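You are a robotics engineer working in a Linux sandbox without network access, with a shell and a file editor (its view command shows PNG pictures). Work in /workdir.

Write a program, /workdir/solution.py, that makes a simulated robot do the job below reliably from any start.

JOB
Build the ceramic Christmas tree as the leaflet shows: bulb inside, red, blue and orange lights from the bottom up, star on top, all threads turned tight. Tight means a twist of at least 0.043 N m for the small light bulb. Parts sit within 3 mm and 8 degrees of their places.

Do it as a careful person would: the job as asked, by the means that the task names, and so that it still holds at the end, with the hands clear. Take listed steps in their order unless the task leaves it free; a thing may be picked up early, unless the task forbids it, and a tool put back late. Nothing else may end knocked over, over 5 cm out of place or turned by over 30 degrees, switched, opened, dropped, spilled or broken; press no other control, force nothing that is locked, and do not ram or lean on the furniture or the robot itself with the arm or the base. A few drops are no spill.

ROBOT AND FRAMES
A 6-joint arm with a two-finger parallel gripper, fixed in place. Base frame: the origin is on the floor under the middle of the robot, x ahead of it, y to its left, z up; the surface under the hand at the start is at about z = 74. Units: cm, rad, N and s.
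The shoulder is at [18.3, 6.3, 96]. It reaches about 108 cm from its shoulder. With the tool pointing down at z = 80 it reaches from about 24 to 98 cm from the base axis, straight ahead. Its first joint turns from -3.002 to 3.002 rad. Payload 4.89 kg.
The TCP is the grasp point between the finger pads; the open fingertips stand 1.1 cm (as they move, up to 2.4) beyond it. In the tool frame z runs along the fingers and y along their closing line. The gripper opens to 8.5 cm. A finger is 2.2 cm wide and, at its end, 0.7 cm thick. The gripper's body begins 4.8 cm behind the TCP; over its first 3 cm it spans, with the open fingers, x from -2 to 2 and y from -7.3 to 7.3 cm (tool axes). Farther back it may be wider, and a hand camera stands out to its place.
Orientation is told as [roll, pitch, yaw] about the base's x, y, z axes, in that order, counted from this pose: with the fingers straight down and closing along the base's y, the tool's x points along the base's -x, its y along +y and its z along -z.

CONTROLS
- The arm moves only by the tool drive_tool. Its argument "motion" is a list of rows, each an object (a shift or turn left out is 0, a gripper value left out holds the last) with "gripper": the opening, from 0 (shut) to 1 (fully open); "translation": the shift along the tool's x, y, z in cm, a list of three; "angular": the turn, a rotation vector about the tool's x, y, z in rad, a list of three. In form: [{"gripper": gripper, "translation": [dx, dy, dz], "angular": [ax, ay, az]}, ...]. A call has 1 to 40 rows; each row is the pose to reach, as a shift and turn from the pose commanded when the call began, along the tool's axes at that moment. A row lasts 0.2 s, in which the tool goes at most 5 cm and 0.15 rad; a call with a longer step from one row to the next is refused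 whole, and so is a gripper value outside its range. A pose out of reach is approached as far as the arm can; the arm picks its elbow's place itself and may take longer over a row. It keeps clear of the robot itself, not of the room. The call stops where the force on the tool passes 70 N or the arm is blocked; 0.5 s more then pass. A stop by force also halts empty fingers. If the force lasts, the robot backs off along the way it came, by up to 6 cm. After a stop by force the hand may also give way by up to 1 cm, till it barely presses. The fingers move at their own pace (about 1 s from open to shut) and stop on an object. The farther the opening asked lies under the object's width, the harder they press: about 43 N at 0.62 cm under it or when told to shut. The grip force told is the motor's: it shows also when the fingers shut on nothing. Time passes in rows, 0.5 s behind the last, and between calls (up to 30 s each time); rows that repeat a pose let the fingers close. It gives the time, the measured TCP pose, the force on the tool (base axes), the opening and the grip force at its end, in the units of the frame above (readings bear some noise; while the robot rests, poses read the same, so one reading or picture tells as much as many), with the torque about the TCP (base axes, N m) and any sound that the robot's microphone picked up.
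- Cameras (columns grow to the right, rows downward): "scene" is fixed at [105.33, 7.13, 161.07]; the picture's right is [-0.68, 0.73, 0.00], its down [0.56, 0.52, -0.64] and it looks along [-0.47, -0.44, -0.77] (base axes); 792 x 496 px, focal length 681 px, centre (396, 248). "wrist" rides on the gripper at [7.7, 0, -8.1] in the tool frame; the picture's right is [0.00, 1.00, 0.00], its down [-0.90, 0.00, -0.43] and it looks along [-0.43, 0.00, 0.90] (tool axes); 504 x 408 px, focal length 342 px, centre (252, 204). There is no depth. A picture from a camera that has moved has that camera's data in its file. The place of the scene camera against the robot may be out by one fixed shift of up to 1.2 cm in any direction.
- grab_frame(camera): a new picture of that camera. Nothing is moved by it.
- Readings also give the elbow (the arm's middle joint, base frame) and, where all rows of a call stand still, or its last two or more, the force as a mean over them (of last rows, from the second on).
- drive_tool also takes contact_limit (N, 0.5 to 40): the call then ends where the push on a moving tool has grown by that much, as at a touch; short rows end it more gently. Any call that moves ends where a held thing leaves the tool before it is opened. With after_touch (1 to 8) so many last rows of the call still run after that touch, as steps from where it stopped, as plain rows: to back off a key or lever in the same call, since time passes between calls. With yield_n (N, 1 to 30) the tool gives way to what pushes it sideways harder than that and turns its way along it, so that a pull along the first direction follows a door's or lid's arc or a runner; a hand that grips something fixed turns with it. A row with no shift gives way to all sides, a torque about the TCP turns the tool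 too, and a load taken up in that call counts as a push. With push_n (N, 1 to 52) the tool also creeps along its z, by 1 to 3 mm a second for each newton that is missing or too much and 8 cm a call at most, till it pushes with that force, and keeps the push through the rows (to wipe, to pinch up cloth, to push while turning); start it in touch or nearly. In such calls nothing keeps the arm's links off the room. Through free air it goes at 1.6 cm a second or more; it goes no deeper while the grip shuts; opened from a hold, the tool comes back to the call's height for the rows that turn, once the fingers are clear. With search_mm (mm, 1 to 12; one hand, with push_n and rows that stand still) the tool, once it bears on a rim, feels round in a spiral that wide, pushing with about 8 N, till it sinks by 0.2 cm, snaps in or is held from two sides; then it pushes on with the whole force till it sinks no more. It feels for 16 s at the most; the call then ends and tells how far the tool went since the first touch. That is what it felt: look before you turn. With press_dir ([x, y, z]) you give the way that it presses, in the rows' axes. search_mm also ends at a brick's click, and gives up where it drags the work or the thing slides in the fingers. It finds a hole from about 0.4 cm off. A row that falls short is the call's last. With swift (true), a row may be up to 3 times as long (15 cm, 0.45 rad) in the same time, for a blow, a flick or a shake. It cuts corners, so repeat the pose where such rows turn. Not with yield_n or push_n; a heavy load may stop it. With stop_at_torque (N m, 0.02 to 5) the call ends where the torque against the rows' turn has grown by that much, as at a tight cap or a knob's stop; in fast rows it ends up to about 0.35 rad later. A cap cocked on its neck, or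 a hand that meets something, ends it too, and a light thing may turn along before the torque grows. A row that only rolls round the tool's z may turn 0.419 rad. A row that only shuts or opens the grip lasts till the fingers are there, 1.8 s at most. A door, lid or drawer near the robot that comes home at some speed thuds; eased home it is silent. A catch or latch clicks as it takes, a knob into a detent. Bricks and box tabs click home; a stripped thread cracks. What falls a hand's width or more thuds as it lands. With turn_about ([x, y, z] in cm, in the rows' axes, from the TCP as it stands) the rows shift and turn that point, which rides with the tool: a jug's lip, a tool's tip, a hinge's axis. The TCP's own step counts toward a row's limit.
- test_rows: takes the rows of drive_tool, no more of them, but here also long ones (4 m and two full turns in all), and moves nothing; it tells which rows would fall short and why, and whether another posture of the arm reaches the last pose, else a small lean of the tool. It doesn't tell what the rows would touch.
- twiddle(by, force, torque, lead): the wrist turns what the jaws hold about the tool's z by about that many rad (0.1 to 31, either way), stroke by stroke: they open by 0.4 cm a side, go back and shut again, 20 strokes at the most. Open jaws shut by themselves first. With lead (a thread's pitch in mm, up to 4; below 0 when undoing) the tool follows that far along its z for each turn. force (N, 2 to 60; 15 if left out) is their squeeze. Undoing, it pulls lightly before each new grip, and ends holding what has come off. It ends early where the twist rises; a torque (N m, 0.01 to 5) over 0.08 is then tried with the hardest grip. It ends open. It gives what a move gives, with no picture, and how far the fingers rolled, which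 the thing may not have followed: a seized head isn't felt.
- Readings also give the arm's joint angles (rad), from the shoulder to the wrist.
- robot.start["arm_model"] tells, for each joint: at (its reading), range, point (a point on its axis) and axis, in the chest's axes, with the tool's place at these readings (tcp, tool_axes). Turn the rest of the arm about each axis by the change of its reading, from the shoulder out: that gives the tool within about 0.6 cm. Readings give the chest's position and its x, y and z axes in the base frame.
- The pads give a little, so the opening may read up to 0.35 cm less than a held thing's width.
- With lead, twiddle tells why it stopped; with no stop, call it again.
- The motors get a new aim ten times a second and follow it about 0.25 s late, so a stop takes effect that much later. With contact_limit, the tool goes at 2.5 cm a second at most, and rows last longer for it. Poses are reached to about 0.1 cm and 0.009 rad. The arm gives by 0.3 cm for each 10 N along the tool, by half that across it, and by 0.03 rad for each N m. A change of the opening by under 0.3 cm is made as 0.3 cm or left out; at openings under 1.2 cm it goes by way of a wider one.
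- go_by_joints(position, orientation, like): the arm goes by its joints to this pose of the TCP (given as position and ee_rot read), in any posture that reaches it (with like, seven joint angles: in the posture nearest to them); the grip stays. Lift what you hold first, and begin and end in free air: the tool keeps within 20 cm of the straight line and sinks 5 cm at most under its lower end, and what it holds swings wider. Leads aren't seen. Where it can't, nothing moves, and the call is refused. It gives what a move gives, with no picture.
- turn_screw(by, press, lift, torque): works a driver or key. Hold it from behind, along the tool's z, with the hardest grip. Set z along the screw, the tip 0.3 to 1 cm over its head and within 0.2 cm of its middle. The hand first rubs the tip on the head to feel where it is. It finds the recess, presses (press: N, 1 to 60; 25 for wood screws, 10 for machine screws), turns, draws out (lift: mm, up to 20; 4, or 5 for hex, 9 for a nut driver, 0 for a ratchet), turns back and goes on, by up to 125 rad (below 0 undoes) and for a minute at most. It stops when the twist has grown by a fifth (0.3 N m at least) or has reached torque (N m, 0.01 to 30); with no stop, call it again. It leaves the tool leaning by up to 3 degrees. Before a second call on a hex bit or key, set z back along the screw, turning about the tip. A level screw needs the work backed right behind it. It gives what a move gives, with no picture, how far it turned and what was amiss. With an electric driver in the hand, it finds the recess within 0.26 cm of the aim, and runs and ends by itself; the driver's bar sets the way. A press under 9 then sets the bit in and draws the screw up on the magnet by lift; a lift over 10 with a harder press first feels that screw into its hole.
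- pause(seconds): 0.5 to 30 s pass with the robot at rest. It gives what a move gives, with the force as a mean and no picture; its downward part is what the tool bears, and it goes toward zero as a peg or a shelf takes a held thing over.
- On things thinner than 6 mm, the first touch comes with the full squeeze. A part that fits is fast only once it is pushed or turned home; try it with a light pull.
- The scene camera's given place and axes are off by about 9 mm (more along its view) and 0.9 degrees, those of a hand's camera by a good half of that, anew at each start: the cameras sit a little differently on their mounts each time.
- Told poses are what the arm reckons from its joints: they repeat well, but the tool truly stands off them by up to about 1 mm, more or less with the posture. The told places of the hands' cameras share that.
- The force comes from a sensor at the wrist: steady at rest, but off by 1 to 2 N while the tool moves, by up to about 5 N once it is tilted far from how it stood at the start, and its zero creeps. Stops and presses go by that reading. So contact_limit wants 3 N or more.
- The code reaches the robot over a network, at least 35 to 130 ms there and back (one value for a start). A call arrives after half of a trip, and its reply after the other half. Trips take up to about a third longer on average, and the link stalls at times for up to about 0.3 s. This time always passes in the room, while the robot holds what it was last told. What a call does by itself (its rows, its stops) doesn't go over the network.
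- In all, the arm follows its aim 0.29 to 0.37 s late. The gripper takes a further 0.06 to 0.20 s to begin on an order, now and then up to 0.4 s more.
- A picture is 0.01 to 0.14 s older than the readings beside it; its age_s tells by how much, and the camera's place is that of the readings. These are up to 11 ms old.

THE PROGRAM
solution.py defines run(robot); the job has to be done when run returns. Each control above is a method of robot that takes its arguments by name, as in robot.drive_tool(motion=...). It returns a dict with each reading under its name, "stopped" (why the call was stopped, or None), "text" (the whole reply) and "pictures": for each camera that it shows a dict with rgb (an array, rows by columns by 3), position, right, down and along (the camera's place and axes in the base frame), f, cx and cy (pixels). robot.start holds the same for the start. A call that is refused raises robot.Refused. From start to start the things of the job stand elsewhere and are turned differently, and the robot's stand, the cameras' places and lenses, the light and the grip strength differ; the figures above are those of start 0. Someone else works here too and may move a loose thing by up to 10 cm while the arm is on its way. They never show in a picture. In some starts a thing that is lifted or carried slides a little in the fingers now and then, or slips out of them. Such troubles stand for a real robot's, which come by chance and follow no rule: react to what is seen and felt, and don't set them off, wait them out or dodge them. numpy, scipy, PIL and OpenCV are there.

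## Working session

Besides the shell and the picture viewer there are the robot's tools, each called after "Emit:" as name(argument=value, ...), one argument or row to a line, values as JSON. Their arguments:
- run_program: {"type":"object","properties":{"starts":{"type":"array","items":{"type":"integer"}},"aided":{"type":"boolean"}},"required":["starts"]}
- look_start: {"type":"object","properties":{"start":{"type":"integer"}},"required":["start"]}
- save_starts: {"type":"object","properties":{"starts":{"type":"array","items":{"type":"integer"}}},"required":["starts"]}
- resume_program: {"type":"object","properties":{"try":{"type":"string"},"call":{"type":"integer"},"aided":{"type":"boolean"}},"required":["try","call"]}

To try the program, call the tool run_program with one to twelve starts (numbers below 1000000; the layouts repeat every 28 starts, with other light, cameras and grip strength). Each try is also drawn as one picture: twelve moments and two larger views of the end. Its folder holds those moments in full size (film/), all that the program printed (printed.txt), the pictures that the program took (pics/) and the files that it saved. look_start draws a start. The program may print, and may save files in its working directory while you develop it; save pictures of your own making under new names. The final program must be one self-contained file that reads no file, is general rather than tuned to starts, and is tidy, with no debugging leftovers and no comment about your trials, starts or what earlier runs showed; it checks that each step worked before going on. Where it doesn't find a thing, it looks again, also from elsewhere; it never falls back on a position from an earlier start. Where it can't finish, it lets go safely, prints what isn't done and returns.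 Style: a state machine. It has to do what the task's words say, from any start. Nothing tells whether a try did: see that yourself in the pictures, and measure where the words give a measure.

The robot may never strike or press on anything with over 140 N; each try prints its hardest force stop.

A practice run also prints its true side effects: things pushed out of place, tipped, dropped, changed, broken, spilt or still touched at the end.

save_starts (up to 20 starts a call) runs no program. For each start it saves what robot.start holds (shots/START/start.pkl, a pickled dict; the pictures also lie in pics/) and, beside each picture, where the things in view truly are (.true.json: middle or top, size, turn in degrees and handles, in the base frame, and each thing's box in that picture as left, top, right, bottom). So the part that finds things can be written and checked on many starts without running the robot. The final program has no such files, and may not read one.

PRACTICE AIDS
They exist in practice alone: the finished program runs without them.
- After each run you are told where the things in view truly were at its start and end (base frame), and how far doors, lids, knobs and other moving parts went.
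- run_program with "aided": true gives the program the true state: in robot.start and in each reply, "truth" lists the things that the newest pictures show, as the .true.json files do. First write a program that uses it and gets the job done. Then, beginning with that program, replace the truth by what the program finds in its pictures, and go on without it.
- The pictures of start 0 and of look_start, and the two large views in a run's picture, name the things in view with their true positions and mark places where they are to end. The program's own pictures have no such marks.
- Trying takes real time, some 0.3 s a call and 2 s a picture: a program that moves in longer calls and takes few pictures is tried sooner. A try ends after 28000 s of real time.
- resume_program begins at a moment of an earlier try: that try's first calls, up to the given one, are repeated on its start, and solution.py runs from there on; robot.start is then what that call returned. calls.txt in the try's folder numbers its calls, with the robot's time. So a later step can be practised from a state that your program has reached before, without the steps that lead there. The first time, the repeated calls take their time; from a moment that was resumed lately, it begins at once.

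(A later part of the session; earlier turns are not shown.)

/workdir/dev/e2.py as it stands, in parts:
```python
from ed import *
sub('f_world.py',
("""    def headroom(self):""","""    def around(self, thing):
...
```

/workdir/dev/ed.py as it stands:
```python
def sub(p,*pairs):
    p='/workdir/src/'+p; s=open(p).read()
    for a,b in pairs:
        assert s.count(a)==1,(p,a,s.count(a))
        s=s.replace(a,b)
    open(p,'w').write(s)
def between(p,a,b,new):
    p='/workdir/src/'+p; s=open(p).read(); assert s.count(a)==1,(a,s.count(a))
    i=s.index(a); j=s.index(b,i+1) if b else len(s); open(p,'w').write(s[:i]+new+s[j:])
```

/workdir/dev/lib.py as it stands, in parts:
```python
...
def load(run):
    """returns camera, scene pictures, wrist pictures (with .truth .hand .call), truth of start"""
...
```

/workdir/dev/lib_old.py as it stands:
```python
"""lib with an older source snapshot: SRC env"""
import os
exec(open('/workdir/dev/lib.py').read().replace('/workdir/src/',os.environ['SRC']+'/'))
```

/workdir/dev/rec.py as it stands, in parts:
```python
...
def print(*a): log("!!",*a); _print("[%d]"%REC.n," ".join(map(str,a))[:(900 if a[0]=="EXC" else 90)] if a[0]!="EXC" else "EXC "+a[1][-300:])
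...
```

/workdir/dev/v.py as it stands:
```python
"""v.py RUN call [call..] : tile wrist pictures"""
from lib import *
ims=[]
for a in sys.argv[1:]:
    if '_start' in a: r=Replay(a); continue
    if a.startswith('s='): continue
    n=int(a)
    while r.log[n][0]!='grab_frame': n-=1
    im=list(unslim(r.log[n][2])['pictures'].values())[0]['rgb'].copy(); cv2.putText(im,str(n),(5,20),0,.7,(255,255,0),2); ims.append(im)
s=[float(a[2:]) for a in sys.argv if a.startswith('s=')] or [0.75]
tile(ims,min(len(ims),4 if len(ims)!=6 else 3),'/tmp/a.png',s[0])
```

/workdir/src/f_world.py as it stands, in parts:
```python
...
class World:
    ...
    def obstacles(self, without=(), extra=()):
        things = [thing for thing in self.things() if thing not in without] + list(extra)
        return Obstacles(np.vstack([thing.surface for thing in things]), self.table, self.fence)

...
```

Emit:
run_program(
  starts=[18,13,15,16,19,21,22,24,26,27,20],
  aided=true,
)

```text
start 18: the program ran to its end; ended at 424 s after 158 calls; force stops 0; side effects: none; picture: runs/023_start18/film.png
truly, at the start (base frame, cm): ceramic tree foot middle [70.5, -51.7, 76.8], turned 177.0 degrees; ceramic tree middle [92.6, -53.9, 83.9], turned 88.0 degrees; red peg light middle [38.0, -68.6, 75.9], turned 71.0 degrees; red peg light middle [61.6, -38.3, 75.9], turned -25.0 degrees; red peg light middle [50.3, -69.3, 75.9], turned 109.0 degrees; red peg light middle [69.1, -61.8, 75.9], turned -155.0 degrees; blue peg light middle [39.9, -76.9, 75.9], turned 156.0 degrees; blue peg light middle [60.9, -34.5, 75.9], turned 102.0 degrees; blue peg light middle [71.3, -71.4, 75.9], turned 56.0 degrees; blue peg light middle [55.8, -35.6, 75.9], turned -96.0 degrees; orange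 peg light middle [41.7, -70.6, 75.9], turned 154.0 degrees; orange peg light middle [60.4, -65.6, 75.9], turned 172.0 degrees; orange peg light middle [58.7, -43.9, 75.9], turned 55.0 degrees; orange peg light middle [50.3, -32.4, 75.9], turned 111.0 degrees; tree star middle [45.0, -63.1, 78.1], turned 171.0 degrees; small light bulb middle [26.7, -48.9, 75.1], turned -83.0 degrees
truly, at the end (base frame, cm): ceramic tree foot middle [64.3, -51.0, 76.8], turned 162.0 degrees; ceramic tree middle [92.6, -53.9, 83.9], turned 88.0 degrees; red peg light middle [38.0, -68.6, 75.9], turned 71.0 degrees; red peg light middle [61.6, -38.3, 75.9], turned -25.0 degrees; red peg light middle [50.3, -69.3, 75.9], turned 109.0 degrees; red peg light middle [69.1, -61.8, 75.9], turned -155.0 degrees; blue peg light middle [39.9, -76.9, 75.9], turned 156.0 degrees; blue peg light middle [60.9, -34.5, 75.9], turned 102.0 degrees; blue peg light middle [71.3, -71.4, 75.9], turned 56.0 degrees; blue peg light middle [55.8, -35.6, 75.9], turned -96.0 degrees; orange peg light middle [41.7, -70.6, 75.9], turned 154.0 degrees; orange peg light middle [60.4, -65.6, 75.9], turned 172.0 degrees; orange peg light middle [34.8, -43.5, 76.7], turned 32.0 degrees; orange peg light middle [50.3, -32.4, 75.9], turned 111.0 degrees; tree star middle [45.0, -63.1, 78.1], turned 171.0 degrees; small light bulb middle [64.3, -51.0, 80.7], turned 112.0 degrees
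[158] EXC                                  ~~~~~~~~~~~~^^^^^^^
  File "solution.py", line 1289, in around
    return self.obstacles([thing] + [self.foot, self.bulb] * inside)
                                    ~~~~~~~~~~~~~~~~~~~~~~~^~~~~~~~
TypeError: can't multiply sequence by non-int of type 'numpy.bool'

cpu 36 calls 158

start 13: the program ran to its end; ended at 353 s after 124 calls; force stops 0; side effects: none; picture: runs/023_start13/film.png
truly, at the start (base frame, cm): ceramic tree foot middle [61.1, -55.9, 76.8], turned -57.0 degrees; ceramic tree middle [87.3, -50.9, 83.9], turned 55.0 degrees; red peg light middle [39.5, -61.0, 75.9], turned -91.0 degrees; red peg light middle [15.9, -41.8, 75.9], turned 164.0 degrees; red peg light middle [61.2, -43.1, 75.9], turned -69.0 degrees; red peg light middle [46.8, -40.7, 75.9], turned 178.0 degrees; blue peg light middle [50.8, -39.6, 75.9], turned 38.0 degrees; blue peg light middle [39.1, -80.6, 75.9], turned -77.0 degrees; blue peg light middle [46.1, -54.5, 75.9], turned -157.0 degrees; blue peg light middle [43.3, -34.3, 75.9], turned -144.0 degrees; orange peg light middle [16.8, -49.3, 75.9], turned -134.0 degrees; orange peg light middle [38.7, -33.1, 75.9], turned -130.0 degrees; orange peg light middle [47.2, -44.4, 75.9], turned 21.0 degrees; orange peg light middle [42.8, -60.1, 75.9], turned 173.0 degrees; tree star middle [44.0, -74.7, 78.1], turned 174.0 degrees; small light bulb middle [20.8, -33.7, 75.1], turned 152.0 degrees
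truly, at the end (base frame, cm): ceramic tree foot middle [58.2, -55.6, 76.8], turned -57.0 degrees; ceramic tree middle [87.3, -50.9, 83.9], turned 55.0 degrees; red peg light middle [39.5, -61.0, 75.9], turned -91.0 degrees; red peg light middle [15.9, -41.8, 75.9], turned 164.0 degrees; red peg light middle [61.2, -43.1, 75.9], turned -69.0 degrees; red peg light middle [46.8, -40.7, 75.9], turned 178.0 degrees; blue peg light middle [50.8, -39.6, 75.9], turned 38.0 degrees; blue peg light middle [39.1, -80.6, 75.9], turned -77.0 degrees; blue peg light middle [46.1, -54.5, 75.9], turned -157.0 degrees; blue peg light middle [43.3, -34.3, 75.9], turned -144.0 degrees; orange peg light middle [16.8, -49.3, 75.9], turned -134.0 degrees; orange peg light middle [38.7, -33.1, 75.9], turned -130.0 degrees; orange peg light middle [47.2, -44.4, 75.9], turned 21.0 degrees; orange peg light middle [42.8, -60.1, 75.9], turned 173.0 degrees; tree star middle [44.0, -74.7, 78.1], turned 174.0 degrees; small light bulb middle [58.2, -55.6, 80.7], turned 130.0 degrees
[124] EXC                                  ~~~~~~~~~~~~^^^^^^^
  File "solution.py", line 1289, in around
    return self.obstacles([thing] + [self.foot, self.bulb] * inside)
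                                    ~~~~~~~~~~~~~~~~~~~~~~~^~~~~~~~
TypeError: can't multiply sequence by non-int of type 'numpy.bool'

cpu 35 calls 124

start 15: the program ran to its end; ended at 324 s after 113 calls; force stops 0; side effects: none; picture: runs/023_start15/film.png
truly, at the start (base frame, cm): ceramic tree foot middle [78.1, -48.1, 76.8], turned -147.0 degrees; ceramic tree middle [101.6, -40.5, 83.9], turned -91.0 degrees; red peg light middle [72.8, -28.5, 75.9], turned -131.0 degrees; red peg light middle [36.7, -51.0, 75.9], turned -61.0 degrees; red peg light middle [37.7, -30.6, 75.9], turned 4.0 degrees; red peg light middle [39.8, -55.8, 75.9], turned 23.0 degrees; blue peg light middle [79.9, -33.1, 75.9], turned -106.0 degrees; blue peg light middle [59.7, -74.1, 75.9], turned -94.0 degrees; blue peg light middle [39.8, -66.6, 75.9], turned -29.0 degrees; blue peg light middle [60.8, -33.1, 75.9], turned -144.0 degrees; orange peg light middle [52.4, -29.2, 75.9], turned -13.0 degrees; orange peg light middle [37.3, -46.0, 75.9], turned -105.0 degrees; orange peg light middle [67.9, -30.5, 75.9], turned 81.0 degrees; orange peg light middle [64.3, -55.1, 75.9], turned 2.0 degrees; tree star middle [57.6, -57.0, 78.1], turned -158.0 degrees; small light bulb middle [68.9, -66.3, 75.1], turned -12.0 degrees
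truly, at the end (base frame, cm): ceramic tree foot middle [70.2, -44.1, 76.8], turned -156.0 degrees; ceramic tree middle [101.6, -40.5, 83.9], turned -91.0 degrees; red peg light middle [72.8, -28.5, 75.9], turned -131.0 degrees; red peg light middle [37.7, -30.6, 75.9], turned 4.0 degrees; blue peg light middle [79.9, -33.1, 75.9], turned -106.0 degrees; blue peg light middle [59.7, -74.1, 75.9], turned -94.0 degrees; blue peg light middle [39.8, -66.6, 75.9], turned -29.0 degrees; blue peg light middle [60.8, -33.1, 75.9], turned -144.0 degrees; orange peg light middle [52.4, -29.2, 75.9], turned -13.0 degrees; orange peg light middle [67.9, -30.5, 75.9], turned 81.0 degrees; tree star middle [57.6, -57.0, 78.1], turned -158.0 degrees
[113] EXC                                  ~~~~~~~~~~~~^^^^^^^
  File "solution.py", line 1289, in around
    return self.obstacles([thing] + [self.foot, self.bulb] * inside)
                                    ~~~~~~~~~~~~~~~~~~~~~~~^~~~~~~~
TypeError: can't multiply sequence by non-int of type 'numpy.bool'

cpu 25 calls 113

start 16: the program ran to its end; ended at 722 s after 265 calls; force stops 0; side effects: none; picture: runs/023_start16/film.png
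truly, at the start (base frame, cm): ceramic tree foot middle [67.3, -58.2, 76.8], turned -144.0 degrees; ceramic tree middle [91.3, -49.8, 83.9], turned -75.0 degrees; red peg light middle [71.0, -37.2, 75.9], turned -41.0 degrees; red peg light middle [29.6, -40.0, 75.9], turned -62.0 degrees; red peg light middle [45.5, -67.3, 75.9], turned 5.0 degrees; red peg light middle [77.4, -45.1, 75.9], turned 26.0 degrees; blue peg light middle [47.9, -72.5, 75.9], turned -62.0 degrees; blue peg light middle [53.5, -39.4, 75.9], turned 25.0 degrees; blue peg light middle [65.1, -43.3, 75.9], turned -174.0 degrees; blue peg light middle [43.0, -62.0, 75.9], turned -150.0 degrees; orange peg light middle [37.5, -31.6, 75.9], turned -9.0 degrees; orange peg light middle [47.9, -33.1, 75.9], turned -3.0 degrees; orange peg light middle [67.7, -72.3, 75.9], turned 169.0 degrees; orange peg light middle [41.0, -36.2, 75.9], turned -53.0 degrees; tree star middle [51.6, -65.0, 78.1], turned -170.0 degrees; small light bulb middle [26.4, -60.6, 75.1], turned -48.0 degrees
truly, at the end (base frame, cm): ceramic tree foot middle [70.2, -39.9, 76.8], turned -141.0 degrees; ceramic tree middle [91.3, -49.8, 83.9], turned -75.0 degrees; red peg light middle [48.2, -43.5, 76.7], turned -176.0 degrees; red peg light middle [29.6, -40.0, 75.9], turned -62.0 degrees; red peg light middle [45.5, -67.3, 75.9], turned 5.0 degrees; red peg light middle [43.7, -53.5, 76.7], turned -120.0 degrees; blue peg light middle [47.9, -72.5, 75.9], turned -62.0 degrees; blue peg light middle [48.2, -48.5, 76.7], turned 61.0 degrees; blue peg light middle [43.0, -62.0, 75.9], turned -150.0 degrees; orange peg light middle [37.5, -31.6, 75.9], turned -9.0 degrees; orange peg light middle [67.7, -72.3, 75.9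], turned 169.0 degrees; orange peg light middle [41.0, -36.2, 75.9], turned -53.0 degrees; tree star middle [51.6, -65.0, 78.1], turned -170.0 degrees; tree leaflet middle [70.4, -86.3, 87.3], turned 179.0 degrees; star holder middle [51.6, -65.0, 75.0], turned -170.0 degrees
[131] insert_bulb: the fingers did not close on the bulb
[188] insert_bulb: the bulb is not where it was
[265] EXC                                  ~~~~~~~~~~~~^^^^^^^
  File "solution.py", line 1289, in around
    return self.obstacles([thing] + [self.foot, self.bulb] * inside)
                                    ~~~~~~~~~~~~~~~~~~~~~~~^~~~~~~~
TypeError: can't multiply sequence by non-int of type 'numpy.bool'

cpu 106 calls 265

start 19: the program ran to its end; ended at 499 s after 201 calls; force stops 0; side effects: none; picture: runs/023_start19/film.png
truly, at the start (base frame, cm): ceramic tree foot middle [58.0, -40.1, 76.8], turned -82.0 degrees; ceramic tree middle [84.4, -39.7, 83.9], turned -59.0 degrees; red peg light middle [33.5, -67.3, 75.9], turned 148.0 degrees; red peg light middle [35.6, -57.2, 75.9], turned 77.0 degrees; red peg light middle [66.6, -51.1, 75.9], turned -21.0 degrees; red peg light middle [24.5, -66.4, 75.9], turned -173.0 degrees; blue peg light middle [58.8, -55.6, 75.9], turned -48.0 degrees; blue peg light middle [46.9, -45.4, 75.9], turned -65.0 degrees; blue peg light middle [16.8, -68.8, 75.9], turned 112.0 degrees; blue peg light middle [35.5, -61.0, 75.9], turned 18.0 degrees; orange peg light middle [19.5, -28.4, 75.9], turned 69.0 degrees; orange peg light middle [55.4, -50.8, 75.9], turned 168.0 degrees; orange peg light middle [45.4, -42.2, 75.9], turned -172.0 degrees; orange peg light middle [48.2, -65.6, 75.9], turned 156.0 degrees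; tree star middle [43.7, -58.6, 78.1], turned 161.0 degrees; small light bulb middle [56.9, -61.4, 75.1], turned -129.0 degrees
truly, at the end (base frame, cm): ceramic tree foot middle [58.0, -40.0, 76.8], turned -84.0 degrees; ceramic tree middle [84.4, -39.7, 83.9], turned -59.0 degrees; red peg light middle [33.5, -67.3, 75.9], turned 148.0 degrees; red peg light middle [35.6, -57.2, 75.9], turned 77.0 degrees; red peg light middle [66.6, -51.1, 75.9], turned -21.0 degrees; red peg light middle [24.5, -66.4, 75.9], turned -173.0 degrees; blue peg light middle [58.8, -55.6, 75.9], turned -48.0 degrees; blue peg light middle [46.9, -45.4, 75.9], turned -65.0 degrees; blue peg light middle [16.8, -68.8, 75.9], turned 112.0 degrees; blue peg light middle [35.5, -61.0, 75.9], turned 18.0 degrees; orange peg light middle [19.5, -28.4, 75.9], turned 69.0 degrees; orange peg light middle [24.7, -48.5, 76.7], turned 134.0 degrees; orange peg light middle [45.4, -42.2, 75.9], turned -172.0 degrees; orange peg light middle [48.2, -65.6, 75.9], turned 156.0 degrees; tree star middle [43.7, -58.6, 78.1], turned 161.0 degrees; small light bulb middle [58.0, -40.0, 80.7], turned 152.0 degrees
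[88] insert_bulb: the hole is not where it was
[201] EXC                                  ~~~~~~~~~~~~^^^^^^^
  File "solution.py", line 1289, in around
    return self.obstacles([thing] + [self.foot, self.bulb] * inside)
                                    ~~~~~~~~~~~~~~~~~~~~~~~^~~~~~~~
TypeError: can't multiply sequence by non-int of type 'numpy.bool'

cpu 48 calls 201

start 21: the program ran to its end; ended at 526 s after 203 calls; force stops 0; side effects: none; picture: runs/023_start21/film.png
truly, at the start (base frame, cm): ceramic tree foot middle [60.8, -53.6, 76.8], turned -82.0 degrees; ceramic tree middle [90.5, -48.9, 83.9], turned -175.0 degrees; red peg light middle [40.4, -28.7, 75.9], turned -6.0 degrees; red peg light middle [37.8, -32.1, 75.9], turned 46.0 degrees; red peg light middle [54.9, -34.2, 75.9], turned 63.0 degrees; red peg light middle [33.5, -27.4, 75.9], turned -56.0 degrees; blue peg light middle [71.4, -29.9, 75.9], turned -6.0 degrees; blue peg light middle [62.6, -42.3, 75.9], turned -34.0 degrees; blue peg light middle [48.6, -76.3, 75.9], turned 115.0 degrees; blue peg light middle [72.3, -40.6, 75.9], turned -8.0 degrees; orange peg light middle [22.8, -47.0, 75.9], turned -102.0 degrees; orange peg light middle [54.6, -41.6, 75.9], turned -175.0 degrees; orange peg light middle [75.8, -51.1, 75.9], turned 116.0 degrees; orange peg light middle [61.2, -36.3, 75.9], turned 21.0 degrees; tree star middle [46.2, -56.8, 78.1], turned -175.0 degrees; small light bulb middle [48.8, -30.7, 75.1], turned 148.0 degrees
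truly, at the end (base frame, cm): ceramic tree foot middle [60.8, -53.5, 76.8], turned -82.0 degrees; ceramic tree middle [90.5, -48.9, 83.9], turned -175.0 degrees; red peg light middle [54.9, -34.2, 75.9], turned 63.0 degrees; blue peg light middle [71.4, -29.9, 75.9], turned -6.0 degrees; blue peg light middle [34.7, -43.5, 76.7], turned -67.0 degrees; blue peg light middle [48.6, -76.3, 75.9], turned 115.0 degrees; blue peg light middle [72.3, -40.6, 75.9], turned -8.0 degrees; orange peg light middle [22.8, -47.0, 75.9], turned -102.0 degrees; orange peg light middle [75.8, -51.1, 75.9], turned 116.0 degrees; orange peg light middle [61.2, -36.3, 75.9], turned 21.0 degrees; tree star middle [46.2, -56.8, 78.1], turned -175.0 degrees; tree leaflet middle [79.7, -75.8, 87.3], turned 172.0 degrees
[87] insert_bulb: the hole is not where it was
[203] EXC                                  ~~~~~~~~~~~~^^^^^^^
  File "solution.py", line 1289, in around
    return self.obstacles([thing] + [self.foot, self.bulb] * inside)
                                    ~~~~~~~~~~~~~~~~~~~~~~~^~~~~~~~
TypeError: can't multiply sequence by non-int of type 'numpy.bool'

cpu 46 calls 203

start 22: the program ran to its end; ended at 340 s after 117 calls; force stops 0; side effects: none; picture: runs/023_start22/film.png
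truly, at the start (base frame, cm): ceramic tree foot middle [62.7, -44.1, 76.8], turned 114.0 degrees; ceramic tree middle [87.5, -57.6, 83.9], turned -178.0 degrees; red peg light middle [27.8, -62.2, 75.9], turned 103.0 degrees; red peg light middle [68.8, -60.2, 75.9], turned 163.0 degrees; red peg light middle [53.1, -58.4, 75.9], turned 36.0 degrees; red peg light middle [49.9, -66.2, 75.9], turned 77.0 degrees; blue peg light middle [43.6, -39.0, 75.9], turned -36.0 degrees; blue peg light middle [28.8, -82.3, 75.9], turned -83.0 degrees; blue peg light middle [74.8, -56.5, 75.9], turned 82.0 degrees; blue peg light middle [43.7, -52.4, 75.9], turned 74.0 degrees; orange peg light middle [18.1, -52.3, 75.9], turned -166.0 degrees; orange peg light middle [33.2, -40.3, 75.9], turned 4.0 degrees; orange peg light middle [45.0, -69.1, 75.9], turned 55.0 degrees; orange peg light middle [44.8, -43.4, 75.9], turned 117.0 degrees; tree star middle [35.3, -68.7, 78.1], turned -177.0 degrees; small light bulb middle [58.7, -60.5, 75.1], turned 153.0 degrees
truly, at the end (base frame, cm): ceramic tree foot middle [62.7, -44.1, 76.8], turned 114.0 degrees; ceramic tree middle [87.5, -57.6, 83.9], turned -178.0 degrees; red peg light middle [68.8, -60.2, 75.9], turned 163.0 degrees; blue peg light middle [43.6, -39.0, 75.9], turned -36.0 degrees; blue peg light middle [74.8, -56.5, 75.9], turned 82.0 degrees; blue peg light middle [43.7, -52.4, 75.9], turned 74.0 degrees; orange peg light middle [33.2, -40.3, 75.9], turned 4.0 degrees; orange peg light middle [44.8, -43.4, 75.9], turned 117.0 degrees; small light bulb middle [62.7, -44.1, 80.7], turned 127.0 degrees; tree leaflet middle [67.2, -87.6, 87.3], turned 168.0 degrees
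[117] EXC                                  ~~~~~~~~~~~~^^^^^^^
  File "solution.py", line 1289, in around
    return self.obstacles([thing] + [self.foot, self.bulb] * inside)
                                    ~~~~~~~~~~~~~~~~~~~~~~~^~~~~~~~
TypeError: can't multiply sequence by non-int of type 'numpy.bool'

cpu 33 calls 117

start 24: the program ran to its end; ended at 342 s after 112 calls; force stops 0; side effects: none; picture: runs/023_start24/film.png
truly, at the start (base frame, cm): ceramic tree foot middle [67.6, -42.4, 76.8], turned 92.0 degrees; ceramic tree middle [75.8, -64.5, 83.9], turned -96.0 degrees; red peg light middle [33.7, -39.0, 75.9], turned -4.0 degrees; red peg light middle [34.5, -87.8, 75.9], turned 162.0 degrees; red peg light middle [45.5, -42.4, 75.9], turned -31.0 degrees; red peg light middle [56.5, -49.1, 75.9], turned 15.0 degrees; blue peg light middle [16.5, -41.4, 75.9], turned 77.0 degrees; blue peg light middle [60.0, -57.0, 75.9], turned 38.0 degrees; blue peg light middle [43.4, -61.9, 75.9], turned 166.0 degrees; blue peg light middle [18.9, -50.6, 75.9], turned 163.0 degrees; orange peg light middle [15.6, -58.9, 75.9], turned 145.0 degrees; orange peg light middle [31.9, -81.8, 75.9], turned 18.0 degrees; orange peg light middle [39.9, -39.3, 75.9], turned -4.0 degrees; orange peg light middle [44.4, -50.2, 75.9], turned -160.0 degrees; tree star middle [38.7, -70.7, 78.1], turned 178.0 degrees; small light bulb middle [14.5, -71.6, 75.1], turned -24.0 degrees
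truly, at the end (base frame, cm): ceramic tree foot middle [67.6, -42.3, 76.8], turned 90.0 degrees; ceramic tree middle [75.8, -64.5, 83.9], turned -96.0 degrees; red peg light middle [33.7, -39.0, 75.9], turned -4.0 degrees; red peg light middle [45.5, -42.4, 75.9], turned -31.0 degrees; red peg light middle [56.5, -49.1, 75.9], turned 15.0 degrees; blue peg light middle [16.5, -41.4, 75.9], turned 77.0 degrees; blue peg light middle [60.0, -57.0, 75.9], turned 38.0 degrees; blue peg light middle [43.4, -61.9, 75.9], turned 166.0 degrees; blue peg light middle [18.9, -50.6, 75.9], turned 163.0 degrees; orange peg light middle [39.9, -39.3, 75.9], turned -4.0 degrees; orange peg light middle [44.4, -50.2, 75.9], turned -160.0 degrees; tree star middle [38.7, -70.7, 78.1], turned 178.0 degrees; small light bulb middle [67.6, -42.3, 80.7], turned 125.0 degrees; tree leaflet middle [72.8, -88.0, 87.3], turned -176.0 degrees
[112] EXC                                  ~~~~~~~~~~~~^^^^^^^
  File "solution.py", line 1289, in around
    return self.obstacles([thing] + [self.foot, self.bulb] * inside)
                                    ~~~~~~~~~~~~~~~~~~~~~~~^~~~~~~~
TypeError: can't multiply sequence by non-int of type 'numpy.bool'

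cpu 31 calls 112

start 26: the program ran to its end; ended at 469 s after 185 calls; force stops 0; side effects: none; picture: runs/023_start26/film.png
truly, at the start (base frame, cm): ceramic tree foot middle [77.6, -45.7, 76.8], turned -87.0 degrees; ceramic tree middle [102.5, -46.0, 83.9], turned 123.0 degrees; red peg light middle [29.1, -38.3, 75.9], turned 177.0 degrees; red peg light middle [70.2, -57.8, 75.9], turned 176.0 degrees; red peg light middle [41.7, -64.7, 75.9], turned -88.0 degrees; red peg light middle [71.6, -26.8, 75.9], turned -159.0 degrees; blue peg light middle [64.0, -45.5, 75.9], turned -129.0 degrees; blue peg light middle [51.1, -60.1, 75.9], turned 132.0 degrees; blue peg light middle [79.7, -30.6, 75.9], turned -124.0 degrees; blue peg light middle [67.3, -36.4, 75.9], turned 118.0 degrees; orange peg light middle [51.7, -52.6, 75.9], turned -120.0 degrees; orange peg light middle [59.4, -42.8, 75.9], turned -60.0 degrees; orange peg light middle [53.0, -40.3, 76.8], turned -165.0 degrees; orange peg light middle [80.3, -61.7, 75.9], turned -8.0 degrees; tree star middle [58.5, -59.4, 78.1], turned 153.0 degrees; small light bulb middle [58.1, -28.4, 75.1], turned 147.0 degrees
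truly, at the end (base frame, cm): ceramic tree middle [102.5, -46.0, 83.9], turned 123.0 degrees; red peg light middle [29.1, -38.3, 75.9], turned 177.0 degrees; red peg light middle [41.7, -64.7, 75.9], turned -88.0 degrees; blue peg light middle [39.5, -46.2, 76.7], turned -174.0 degrees; blue peg light middle [51.1, -60.1, 75.9], turned 132.0 degrees; blue peg light middle [39.0, -36.1, 76.7], turned 85.0 degrees; orange peg light middle [51.7, -52.6, 75.9], turned -120.0 degrees; orange peg light middle [48.0, -35.7, 76.7], turned -94.0 degrees; orange peg light middle [53.0, -40.3, 76.8], turned -164.0 degrees; tree star middle [58.5, -59.4, 78.1], turned 153.0 degrees; tree leaflet middle [70.8, -80.5, 87.3], turned 176.0 degrees; star holder middle [58.5, -59.4, 75.0], turned 153.0 degrees
[185] EXC                                  ~~~~~~~~~~~~^^^^^^^
  File "solution.py", line 1289, in around
    return self.obstacles([thing] + [self.foot, self.bulb] * inside)
                                    ~~~~~~~~~~~~~~~~~~~~~~~^~~~~~~~
TypeError: can't multiply sequence by non-int of type 'numpy.bool'

cpu 41 calls 185

start 27: the program ran to its end; ended at 535 s after 210 calls; force stops 0; side effects: none; picture: runs/023_start27/film.png
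truly, at the start (base frame, cm): ceramic tree foot middle [62.6, -56.7, 76.8], turned -177.0 degrees; ceramic tree middle [87.9, -54.3, 83.9], turned -28.0 degrees; red peg light middle [51.5, -60.1, 75.9], turned -1.0 degrees; red peg light middle [40.1, -75.2, 75.9], turned -87.0 degrees; red peg light middle [49.7, -56.7, 75.9], turned 95.0 degrees; red peg light middle [20.0, -50.1, 75.9], turned 117.0 degrees; blue peg light middle [24.6, -64.3, 75.9], turned -32.0 degrees; blue peg light middle [44.0, -39.1, 75.9], turned -20.0 degrees; blue peg light middle [58.7, -46.5, 75.9], turned -178.0 degrees; blue peg light middle [63.9, -43.4, 75.9], turned 133.0 degrees; orange peg light middle [22.9, -75.7, 75.9], turned 20.0 degrees; orange peg light middle [50.8, -51.7, 75.9], turned -127.0 degrees; orange peg light middle [35.0, -44.4, 75.9], turned -55.0 degrees; orange peg light middle [20.6, -58.7, 75.9], turned -85.0 degrees; tree star middle [42.1, -67.7, 78.1], turned 168.0 degrees; small light bulb middle [41.1, -80.3, 75.1], turned 36.0 degrees
truly, at the end (base frame, cm): ceramic tree foot middle [62.3, -50.0, 76.8], turned -168.0 degrees; ceramic tree middle [87.9, -54.3, 83.9], turned -28.0 degrees; red peg light middle [51.5, -60.1, 75.9], turned -1.0 degrees; red peg light middle [40.1, -75.2, 75.9], turned -87.0 degrees; red peg light middle [49.7, -56.7, 75.9], turned 95.0 degrees; red peg light middle [20.0, -50.1, 75.9], turned 117.0 degrees; blue peg light middle [24.6, -64.3, 75.9], turned -32.0 degrees; blue peg light middle [44.0, -39.1, 75.9], turned -20.0 degrees; blue peg light middle [38.7, -58.5, 76.7], turned 148.0 degrees; blue peg light middle [29.8, -53.5, 76.7], turned 99.0 degrees; orange peg light middle [22.9, -75.7, 75.9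], turned 20.0 degrees; orange peg light middle [50.8, -51.7, 75.9], turned -127.0 degrees; orange peg light middle [35.0, -44.4, 75.9], turned -55.0 degrees; orange peg light middle [20.6, -58.7, 75.9], turned -85.0 degrees; tree star middle [42.1, -67.7, 78.1], turned 168.0 degrees; small light bulb middle [62.3, -50.0, 80.7], turned -152.0 degrees
[121] insert_bulb: the bulb is not where it was
[210] EXC                                  ~~~~~~~~~~~~^^^^^^^
  File "solution.py", line 1289, in around
    return self.obstacles([thing] + [self.foot, self.bulb] * inside)
                                    ~~~~~~~~~~~~~~~~~~~~~~~^~~~~~~~
TypeError: can't multiply sequence by non-int of type 'numpy.bool'

cpu 51 calls 210

start 20: the program ran to its end; ended at 480 s after 184 calls; force stops 0; side effects: none; picture: runs/023_start20/film.png
truly, at the start (base frame, cm): ceramic tree foot middle [65.2, -60.9, 76.8], turned -173.0 degrees; ceramic tree middle [87.1, -53.7, 83.9], turned 168.0 degrees; red peg light middle [54.3, -58.6, 75.9], turned -18.0 degrees; red peg light middle [52.4, -63.8, 75.9], turned 30.0 degrees; red peg light middle [49.0, -74.5, 75.9], turned -41.0 degrees; red peg light middle [20.9, -62.8, 75.9], turned -58.0 degrees; blue peg light middle [20.9, -51.5, 75.9], turned 2.0 degrees; blue peg light middle [50.1, -57.7, 75.9], turned -11.0 degrees; blue peg light middle [51.9, -46.9, 75.9], turned -62.0 degrees; blue peg light middle [60.2, -45.3, 75.9], turned 162.0 degrees; orange peg light middle [38.3, -61.4, 76.6], turned 87.0 degrees; orange peg light middle [62.1, -74.6, 75.9], turned -52.0 degrees; orange peg light middle [45.3, -43.0, 75.9], turned 131.0 degrees; orange peg light middle [28.6, -78.8, 75.9], turned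 -90.0 degrees; tree star middle [42.3, -68.0, 78.1], turned 152.0 degrees; small light bulb middle [19.9, -39.7, 75.1], turned -58.0 degrees
truly, at the end (base frame, cm): ceramic tree foot middle [61.2, -53.9, 76.8], turned -168.0 degrees; ceramic tree middle [87.1, -53.7, 83.9], turned 168.0 degrees; red peg light middle [29.4, -58.2, 76.7], turned -51.0 degrees; red peg light middle [52.4, -63.8, 75.9], turned 30.0 degrees; red peg light middle [49.0, -74.5, 75.9], turned -41.0 degrees; red peg light middle [20.9, -62.8, 75.9], turned -58.0 degrees; blue peg light middle [20.9, -51.5, 75.9], turned 2.0 degrees; blue peg light middle [50.1, -57.7, 75.9], turned -11.0 degrees; blue peg light middle [51.9, -46.9, 75.9], turned -62.0 degrees; blue peg light middle [29.8, -48.2, 76.7], turned 117.0 degrees; orange peg light middle [39.2, -63.4, 74.6], turned -14.0 degrees; orange peg light middle [62.1, -74.6, 75.9], turned -52.0 degrees; orange peg light middle [45.3, -43.0, 75.9], turned 131.0 degrees; orange peg light middle [28.6, -78.8, 75.9], turned -90.0 degrees; tree star middle [42.3, -68.0, 78.1], turned 152.0 degrees; small light bulb middle [61.2, -53.9, 80.7], turned 116.0 degrees
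[184] EXC                                  ~~~~~~~~~~~~^^^^^^^
  File "solution.py", line 1289, in around
    return self.obstacles([thing] + [self.foot, self.bulb] * inside)
                                    ~~~~~~~~~~~~~~~~~~~~~~~^~~~~~~~
TypeError: can't multiply sequence by non-int of type 'numpy.bool'

cpu 43 calls 184
```

```bash
cd /workdir/dev && cp -r ../src ../tmp/src_023 && python - <<'E'
from ed import *
sub('f_world.py',("""        return self.obstacles([thing] + [self.foot, self.bulb] * inside)
""","""        return self.obstacles([thing, self.foot, self.bulb] if inside else [thing])
"""))
E
cat tr.py | head -40; python tr.py 023 | cut -c1-150; for s in 16 27; do echo == $s; grep -v "STATE decide" ../runs/023_start$s/log.txt | grep -v twiddle| cut -c1-120 | awk -F'[][]' '$2>95 && $2<240'; done
```

```text
"""tr.py RUNPREFIX : jumps of true places while not near the TCP; and slides while held"""
from lib import *
for d in sorted(glob.glob(f'/workdir/runs/{sys.argv[1]}*')):
    r=Replay(d.split('/')[-1]); prev=None; out=[]
    for n,(name,kw,rep) in enumerate(r.log):
        if 'position' in rep: pose=Pose(rep['position'],Rotation.from_euler('xyz',rep['ee_rot']).as_matrix()@FINGERS_DOWN); op=rep['opening']; gf=rep['grip_force']
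        T=rep.get('truth')
        if not T: continue
        if prev is None: prev={}
        for nm in {t['name'] for t in T}:
            cur=[np.array(t['centre']) for t in T if t['name']==nm]; old=prev.setdefault(nm,[])
            for t,c in zip([t for t in T if t['name']==nm],cur):
                held=gf>3 and 'holder' not in nm and norm(((pose.inverse()@c)-[0,0,1.8])*[1,3,1])<(13 if nm=='ceramic tree' else 5 if 'foot' in nm else 1.7)
                loc=pose.inverse()@c
                if held:
                    h=prev.get('held')
                    if h is not None and h[0]==nm and norm(loc-h[1])>0.22: out.append(f'[{n}] slide {nm} {(loc-h[1]).round(2)} world {(pose.R@(loc-h[1])).round(2)} tilt {t["tilt"]} op {op}')
                    if h is None or h[0]!=nm or norm(loc-h[1])>0.22: prev['held']=(nm,loc)
                    prev['seen']=n
                elif not any(norm(c-o)<0.6 for o in old):
                    if len(old)>=(4 if 'peg light' in nm and 'holder' not in nm else 1) and n-prev.get('seen',-9)>2 and not ('bulb' in nm and t['tilt']<3): out.append(f'[{n}] new {nm} {c} tilt {t["tilt"]}')
                    old.append(c)
        if gf<3: prev['held']=None
    print('== '+d.split('/')[-1],*out[:12],sep='\n   ')
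== 023_start13
== 023_start15
== 023_start16
   [129] new small light bulb [ 26.7 -54.1  75.1] tilt 90
== 023_start18
== 023_start19
   [55] new ceramic tree foot [ 67.2 -39.8  76.8] tilt 0
== 023_start20
== 023_start21
   [52] new ceramic tree foot [ 66.6 -52.5  76.8] tilt 0
   [166] slide small light bulb [-0.21 -0.02  0.14] world [ 0.12 -0.21  0.06] tilt 1 op 2.12
== 023_start22
== 023_start24
== 023_start26
== 023_start27
   [120] new small light bulb [ 35.7 -78.7  75.1] tilt 90
== 16
[97] insert blue light lean 0.4 miss [0. 0.] sunk 1.10/1.08 now [-0.01  0.01] tilt 0.01 F [ 1.5 -0.1  1.1]
[100] STATE move_foot
[111] set_down foot [-0.01 -0.    0.15] tilt 0.00 F [ 0.3 -0.7 -3.7]
[120] STATE insert_bulb
[131] !! insert_bulb: the fingers did not close on the bulb
[131] STATE recover
[132] STATE survey
[160] STATE insert_bulb
[177] set_down bulb [-0.04  0.03 -0.06] tilt 1.57 F [-1.6  1.7  2.8]
[179] STATE insert_bulb
[188] !! insert_bulb: the bulb is not where it was
[188] STATE recover
[188] STATE survey
[213] STATE insert_bulb
[228] held bulb [ 0.    0.01 -0.01] turn 0.12 share 0.54
[233] insert bulb lean 0.85 miss [0. 0.] sunk 0.34/0.90 now [-0.09  0.05] tilt 0.00 F [-4.4  2.7  2.6]
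== 27
[104] set_down foot [-0.04 -0.07  0.18] tilt 0.00 F [ 0.1  0.4 -4.8]
[114] STATE insert_bulb
[121] !! insert_bulb: the bulb is not where it was
[121] STATE recover
[121] STATE survey
[157] STATE insert_bulb
[170] held bulb [-0.   -0.06 -0.1 ] turn 0.09 share 0.40
[174] insert bulb lean 1.15 miss [0. 0.] sunk 0.85/0.90 now [-0.01 -0.01] tilt 0.00 F [-2.9 -1.7  1.4]
[183] STATE tighten_bulb
[206] STATE place_tree
[210] !! EXC Traceback (most recent call last):
```

```bash
cd /workdir/dev && cat tv.py | head -12; python tv.py 023_start16 bulb 176 192 | cut -c1-140 | uniq -f1 | head; python - <<'E'
import pickle,numpy as np
log=pickle.load(open('/workdir/runs/023_start20/log.pkl','rb')); last=None
for n,(nm,kw,rep) in enumerate(log):
    for t in rep.get('truth') or []:
        if t['name']=='orange peg light' and np.hypot(t['centre'][0]-38.5,t['centre'][1]+62)<4:
            s=(tuple(t['centre']),t['tilt'])
            if s!=last: print(n,nm,s,rep.get('position')); last=s
E
grep -v "STATE decide" ../runs/023_start20/log.txt | cut -c1-110 | head -12; python v.py 023_start16 188 s=1; cp /tmp/a.png /tmp/b.png; python v.py 023_start20 38 42 s=1; python - <<'E'
import cv2,numpy as np
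a,b=cv2.imread('/tmp/a.png'),cv2.imread('/tmp/b.png'); cv2.imwrite('/tmp/a.png',np.hstack([b[:,:504],a]))
E
```

```text
from lib import *
r=Replay(sys.argv[1]); nm=sys.argv[2]; last=None
for n in range(int(sys.argv[3]),int(sys.argv[4])):
    name,kw,rep=r.log[n]; p=rep.get('position',last); last=p
    T=[t for t in rep.get('truth',[]) if nm in t['name'] and 'holder' not in t['name']]
    t=min(T,key=lambda t:norm(np.array(t['centre'])-p)) if T and p is not None else None
    if name!='grab_frame': print(n,p,rep.get('opening'),rep.get('grip_force'),rep.get('contact_force'),t and (t['centre'],t['tilt']),(rep.get('stopped') or '')[:50],rep.get('sounds',''))
176 [55.17, -43.56, 77.92] 2.13 17.8 [-1.4, 1.5, 1.9] ([55.2, -44.1, 76.0], 90)  
177 [55.15, -43.6, 77.01] 2.13 17.9 [-1.6, 1.7, 2.8] ([55.2, -44.1, 75.1], 90) stopped in row 10: the force on the tool changed b 
178 [55.15, -43.6, 77.01] 3.25 0.0 [-1.9, 1.8, 2.7] ([55.2, -44.1, 75.1], 90)  
179 [55.13, -43.57, 82.02] 3.25 0.0 [-2.1, 2.4, 1.8] ([55.2, -44.1, 75.1], 90)  
180 [56.63, -39.65, 82.39] 3.25 0.1 [-0.2, 1.0, 0.4] ([55.2, -44.1, 75.1], 90)  
181 [56.64, -39.66, 82.29] 8.51 0.0 [-0.3, 1.2, 0.9] ([55.2, -44.1, 75.1], 90)  
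183 [55.81, -46.18, 83.86] 8.51 0.0 [1.0, 0.0, 0.0] ([55.2, -44.1, 75.1], 90)  
185 [55.82, -46.18, 83.85] 3.25 0.1 [1.0, -0.2, -0.1] ([55.2, -44.1, 75.1], 90)  
186 [55.26, -49.92, 82.87] 3.25 0.0 [1.6, -0.4, 0.8] ([55.2, -44.1, 75.1], 90)  
187 [55.28, -45.42, 82.5] 3.25 0.0 [-0.4, -0.4, 0.4] ([55.2, -44.1, 75.1], 90)  
0 start ((38.3, -61.4, 76.6), 10) [48.9, -2.97, 102.72]
86 drive_tool ((39.2, -63.4, 74.6), 90) [29.39, -58.09, 78.83]
[0] STATE survey
[50] site [ 61.25 -54.    74.04] foot [ 65.25 -60.96  74.09]
[50] STATE make_room
[64] held blue light [ 0.    0.04 -0.03] turn -0.02 share 0.94
[66] insert blue light lean 0.4 miss [0. 0.] sunk 1.22/1.15 now [ 0.   -0.02] tilt 0.00 F [ 0.2 -0.8  0.6]
[69] STATE make_room
[84] held red light [0.   0.03 0.01] turn -0.02 share 0.90
[86] insert red light lean 0.4 miss [0. 0.] sunk 1.21/1.15 now [-0.01 -0.01] tilt 0.00 F [ 0.6 -1.3  1.1]
[89] STATE move_foot
[104] set_down foot [-0.01 -0.03  0.16] tilt 0.00 F [ 1.  -0.5 -5.2]
[113] STATE insert_bulb
[127] set_down bulb [ 0.02 -0.05 -0.13] tilt 1.57 F [ 0.2 -0.5  0.5]
```

View /tmp/a.png

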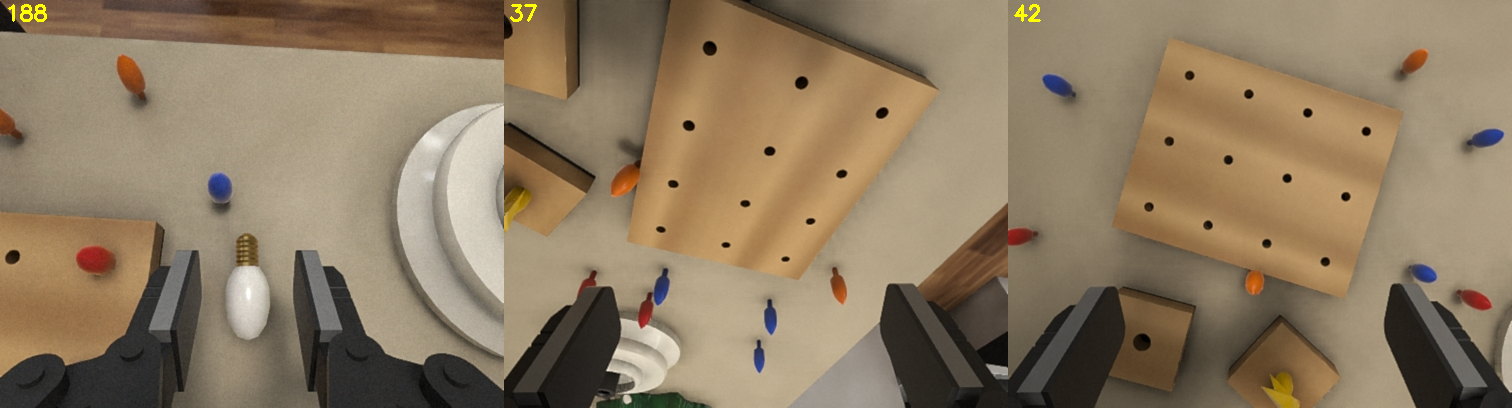

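```bash
cd /workdir/dev && cat sets.py mkset.py; ls ../tmp/sets | head -40 | tr '\n' ' '
```

```text
from lib import *
import lib
def unpack(d):
    cam=Camera(); cam.mount=Pose(*d['mount']); cam.gain=d['gain']; p,R=d['told']
    P=Picture(dict(rgb=cv2.imdecode(d['rgb'],1),position=p,right=R[:,0],down=R[:,1],along=R[:,2],f=d['f'],cx=d['centre'][0]+.5,cy=d['centre'][1]+.5),cam)
    P.hidden=np.unpackbits(d['hidden'])[:P.rgb.shape[0]*P.rgb.shape[1]].reshape(P.rgb.shape[:2])>0
    return P
def sets(what,pat='*'):
    for f in sorted(glob.glob(f'/workdir/tmp/sets/{pat}.pkl')):
        for d in pickle.load(open(f,'rb'))[what]: yield f.split('/')[-1][:-4],d
def world_of(d):
    w=World(); w.table=d['table']; w.corners=d['corners']; w.leaflet=Thing(LEAFLET,Pose(*d['leaflet']))
    w.tree=d['tree'] and Thing(TREE,Pose(*d['tree'])); w.foot=d['foot'] and Thing(FOOT,Pose(*d['foot'])); return w
NAMES={'bulb':'small light bulb','star':'tree star'}
def tname(k): return NAMES.get(k.name) or k.name.replace(' light',' peg light')
MID={'bulb':2.6,'star':3.35}
"""dump find_loose inputs and in-hand looks of replayed aided runs"""
from lib_old import *
import lib_old as lib, os
def pack(P): return dict(rgb=cv2.imencode('.png',P.rgb)[1],told=(P.told.p,P.told.R),f=P.focal,centre=P.centre,hidden=np.packbits(P.hidden),mount=(P.camera.mount.p,P.camera.mount.R),gain=P.camera.gain)
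oldf=World.find_loose; oldm=lib.measure_held; cur={}
def fl(s,pictures,*a):
    r=cur['r']; T={}
    k=r.n; c=0
    while c<len(pictures)+(1 if len(pictures)>2 else 0) and k>0:
        if r.log[k][0]=='grab_frame':
            c+=1
            for t in r.log[k][2].get('truth') or []: T[(t['name'],tuple(np.round(np.array(t['centre'])/1.5)))]=t
        k-=1
    out['loose'].append(dict(n=r.n,pics=[pack(P) for P in pictures],truth=list(T.values()),table=s.table,corners=s.corners,leaflet=(s.leaflet.pose.p,s.leaflet.pose.R),tree=s.tree and (s.tree.pose.p,s.tree.pose.R),foot=s.foot and (s.foot.pose.p,s.foot.pose.R)))
    return oldf(s,pictures,*a)
def mh(kind,known,hand,P):
    r=cur['r']; out['held'].append(dict(n=r.n,kind=kind.name,known=(known.p,known.R),hand=(hand.p,hand.R),pic=pack(P),truth=r.log[r.n][2].get('truth'),op=cur['b'].arm.opening,lean=cur['b'].hand.hold.lean))
    return oldm(kind,known,hand,P)
World.find_loose=fl; lib.measure_held=mh
os.makedirs('/workdir/tmp/sets',exist_ok=True)
for run in sys.argv[1:]:
    out=dict(loose=[],held=[]); r=Replay(run); b=Builder(r); cur.update(r=r,b=b); VERB[0]=False
    try: b.run()
    except End: pass
    pickle.dump(out,open(f'/workdir/tmp/sets/{run}.pkl','wb')); print(run,r.n,len(r.log),len(out['loose']),len(out['held']),flush=True)
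019_start0.pkl 019_start17.pkl 019_start23.pkl 019_start25.pkl 019_start4.pkl 019_start8.pkl 020_start10.pkl 020_start11.pkl 020_start18.pkl 020_start3.pkl 020_start6.pkl 020_start7.pkl 020_start9.pkl 
```

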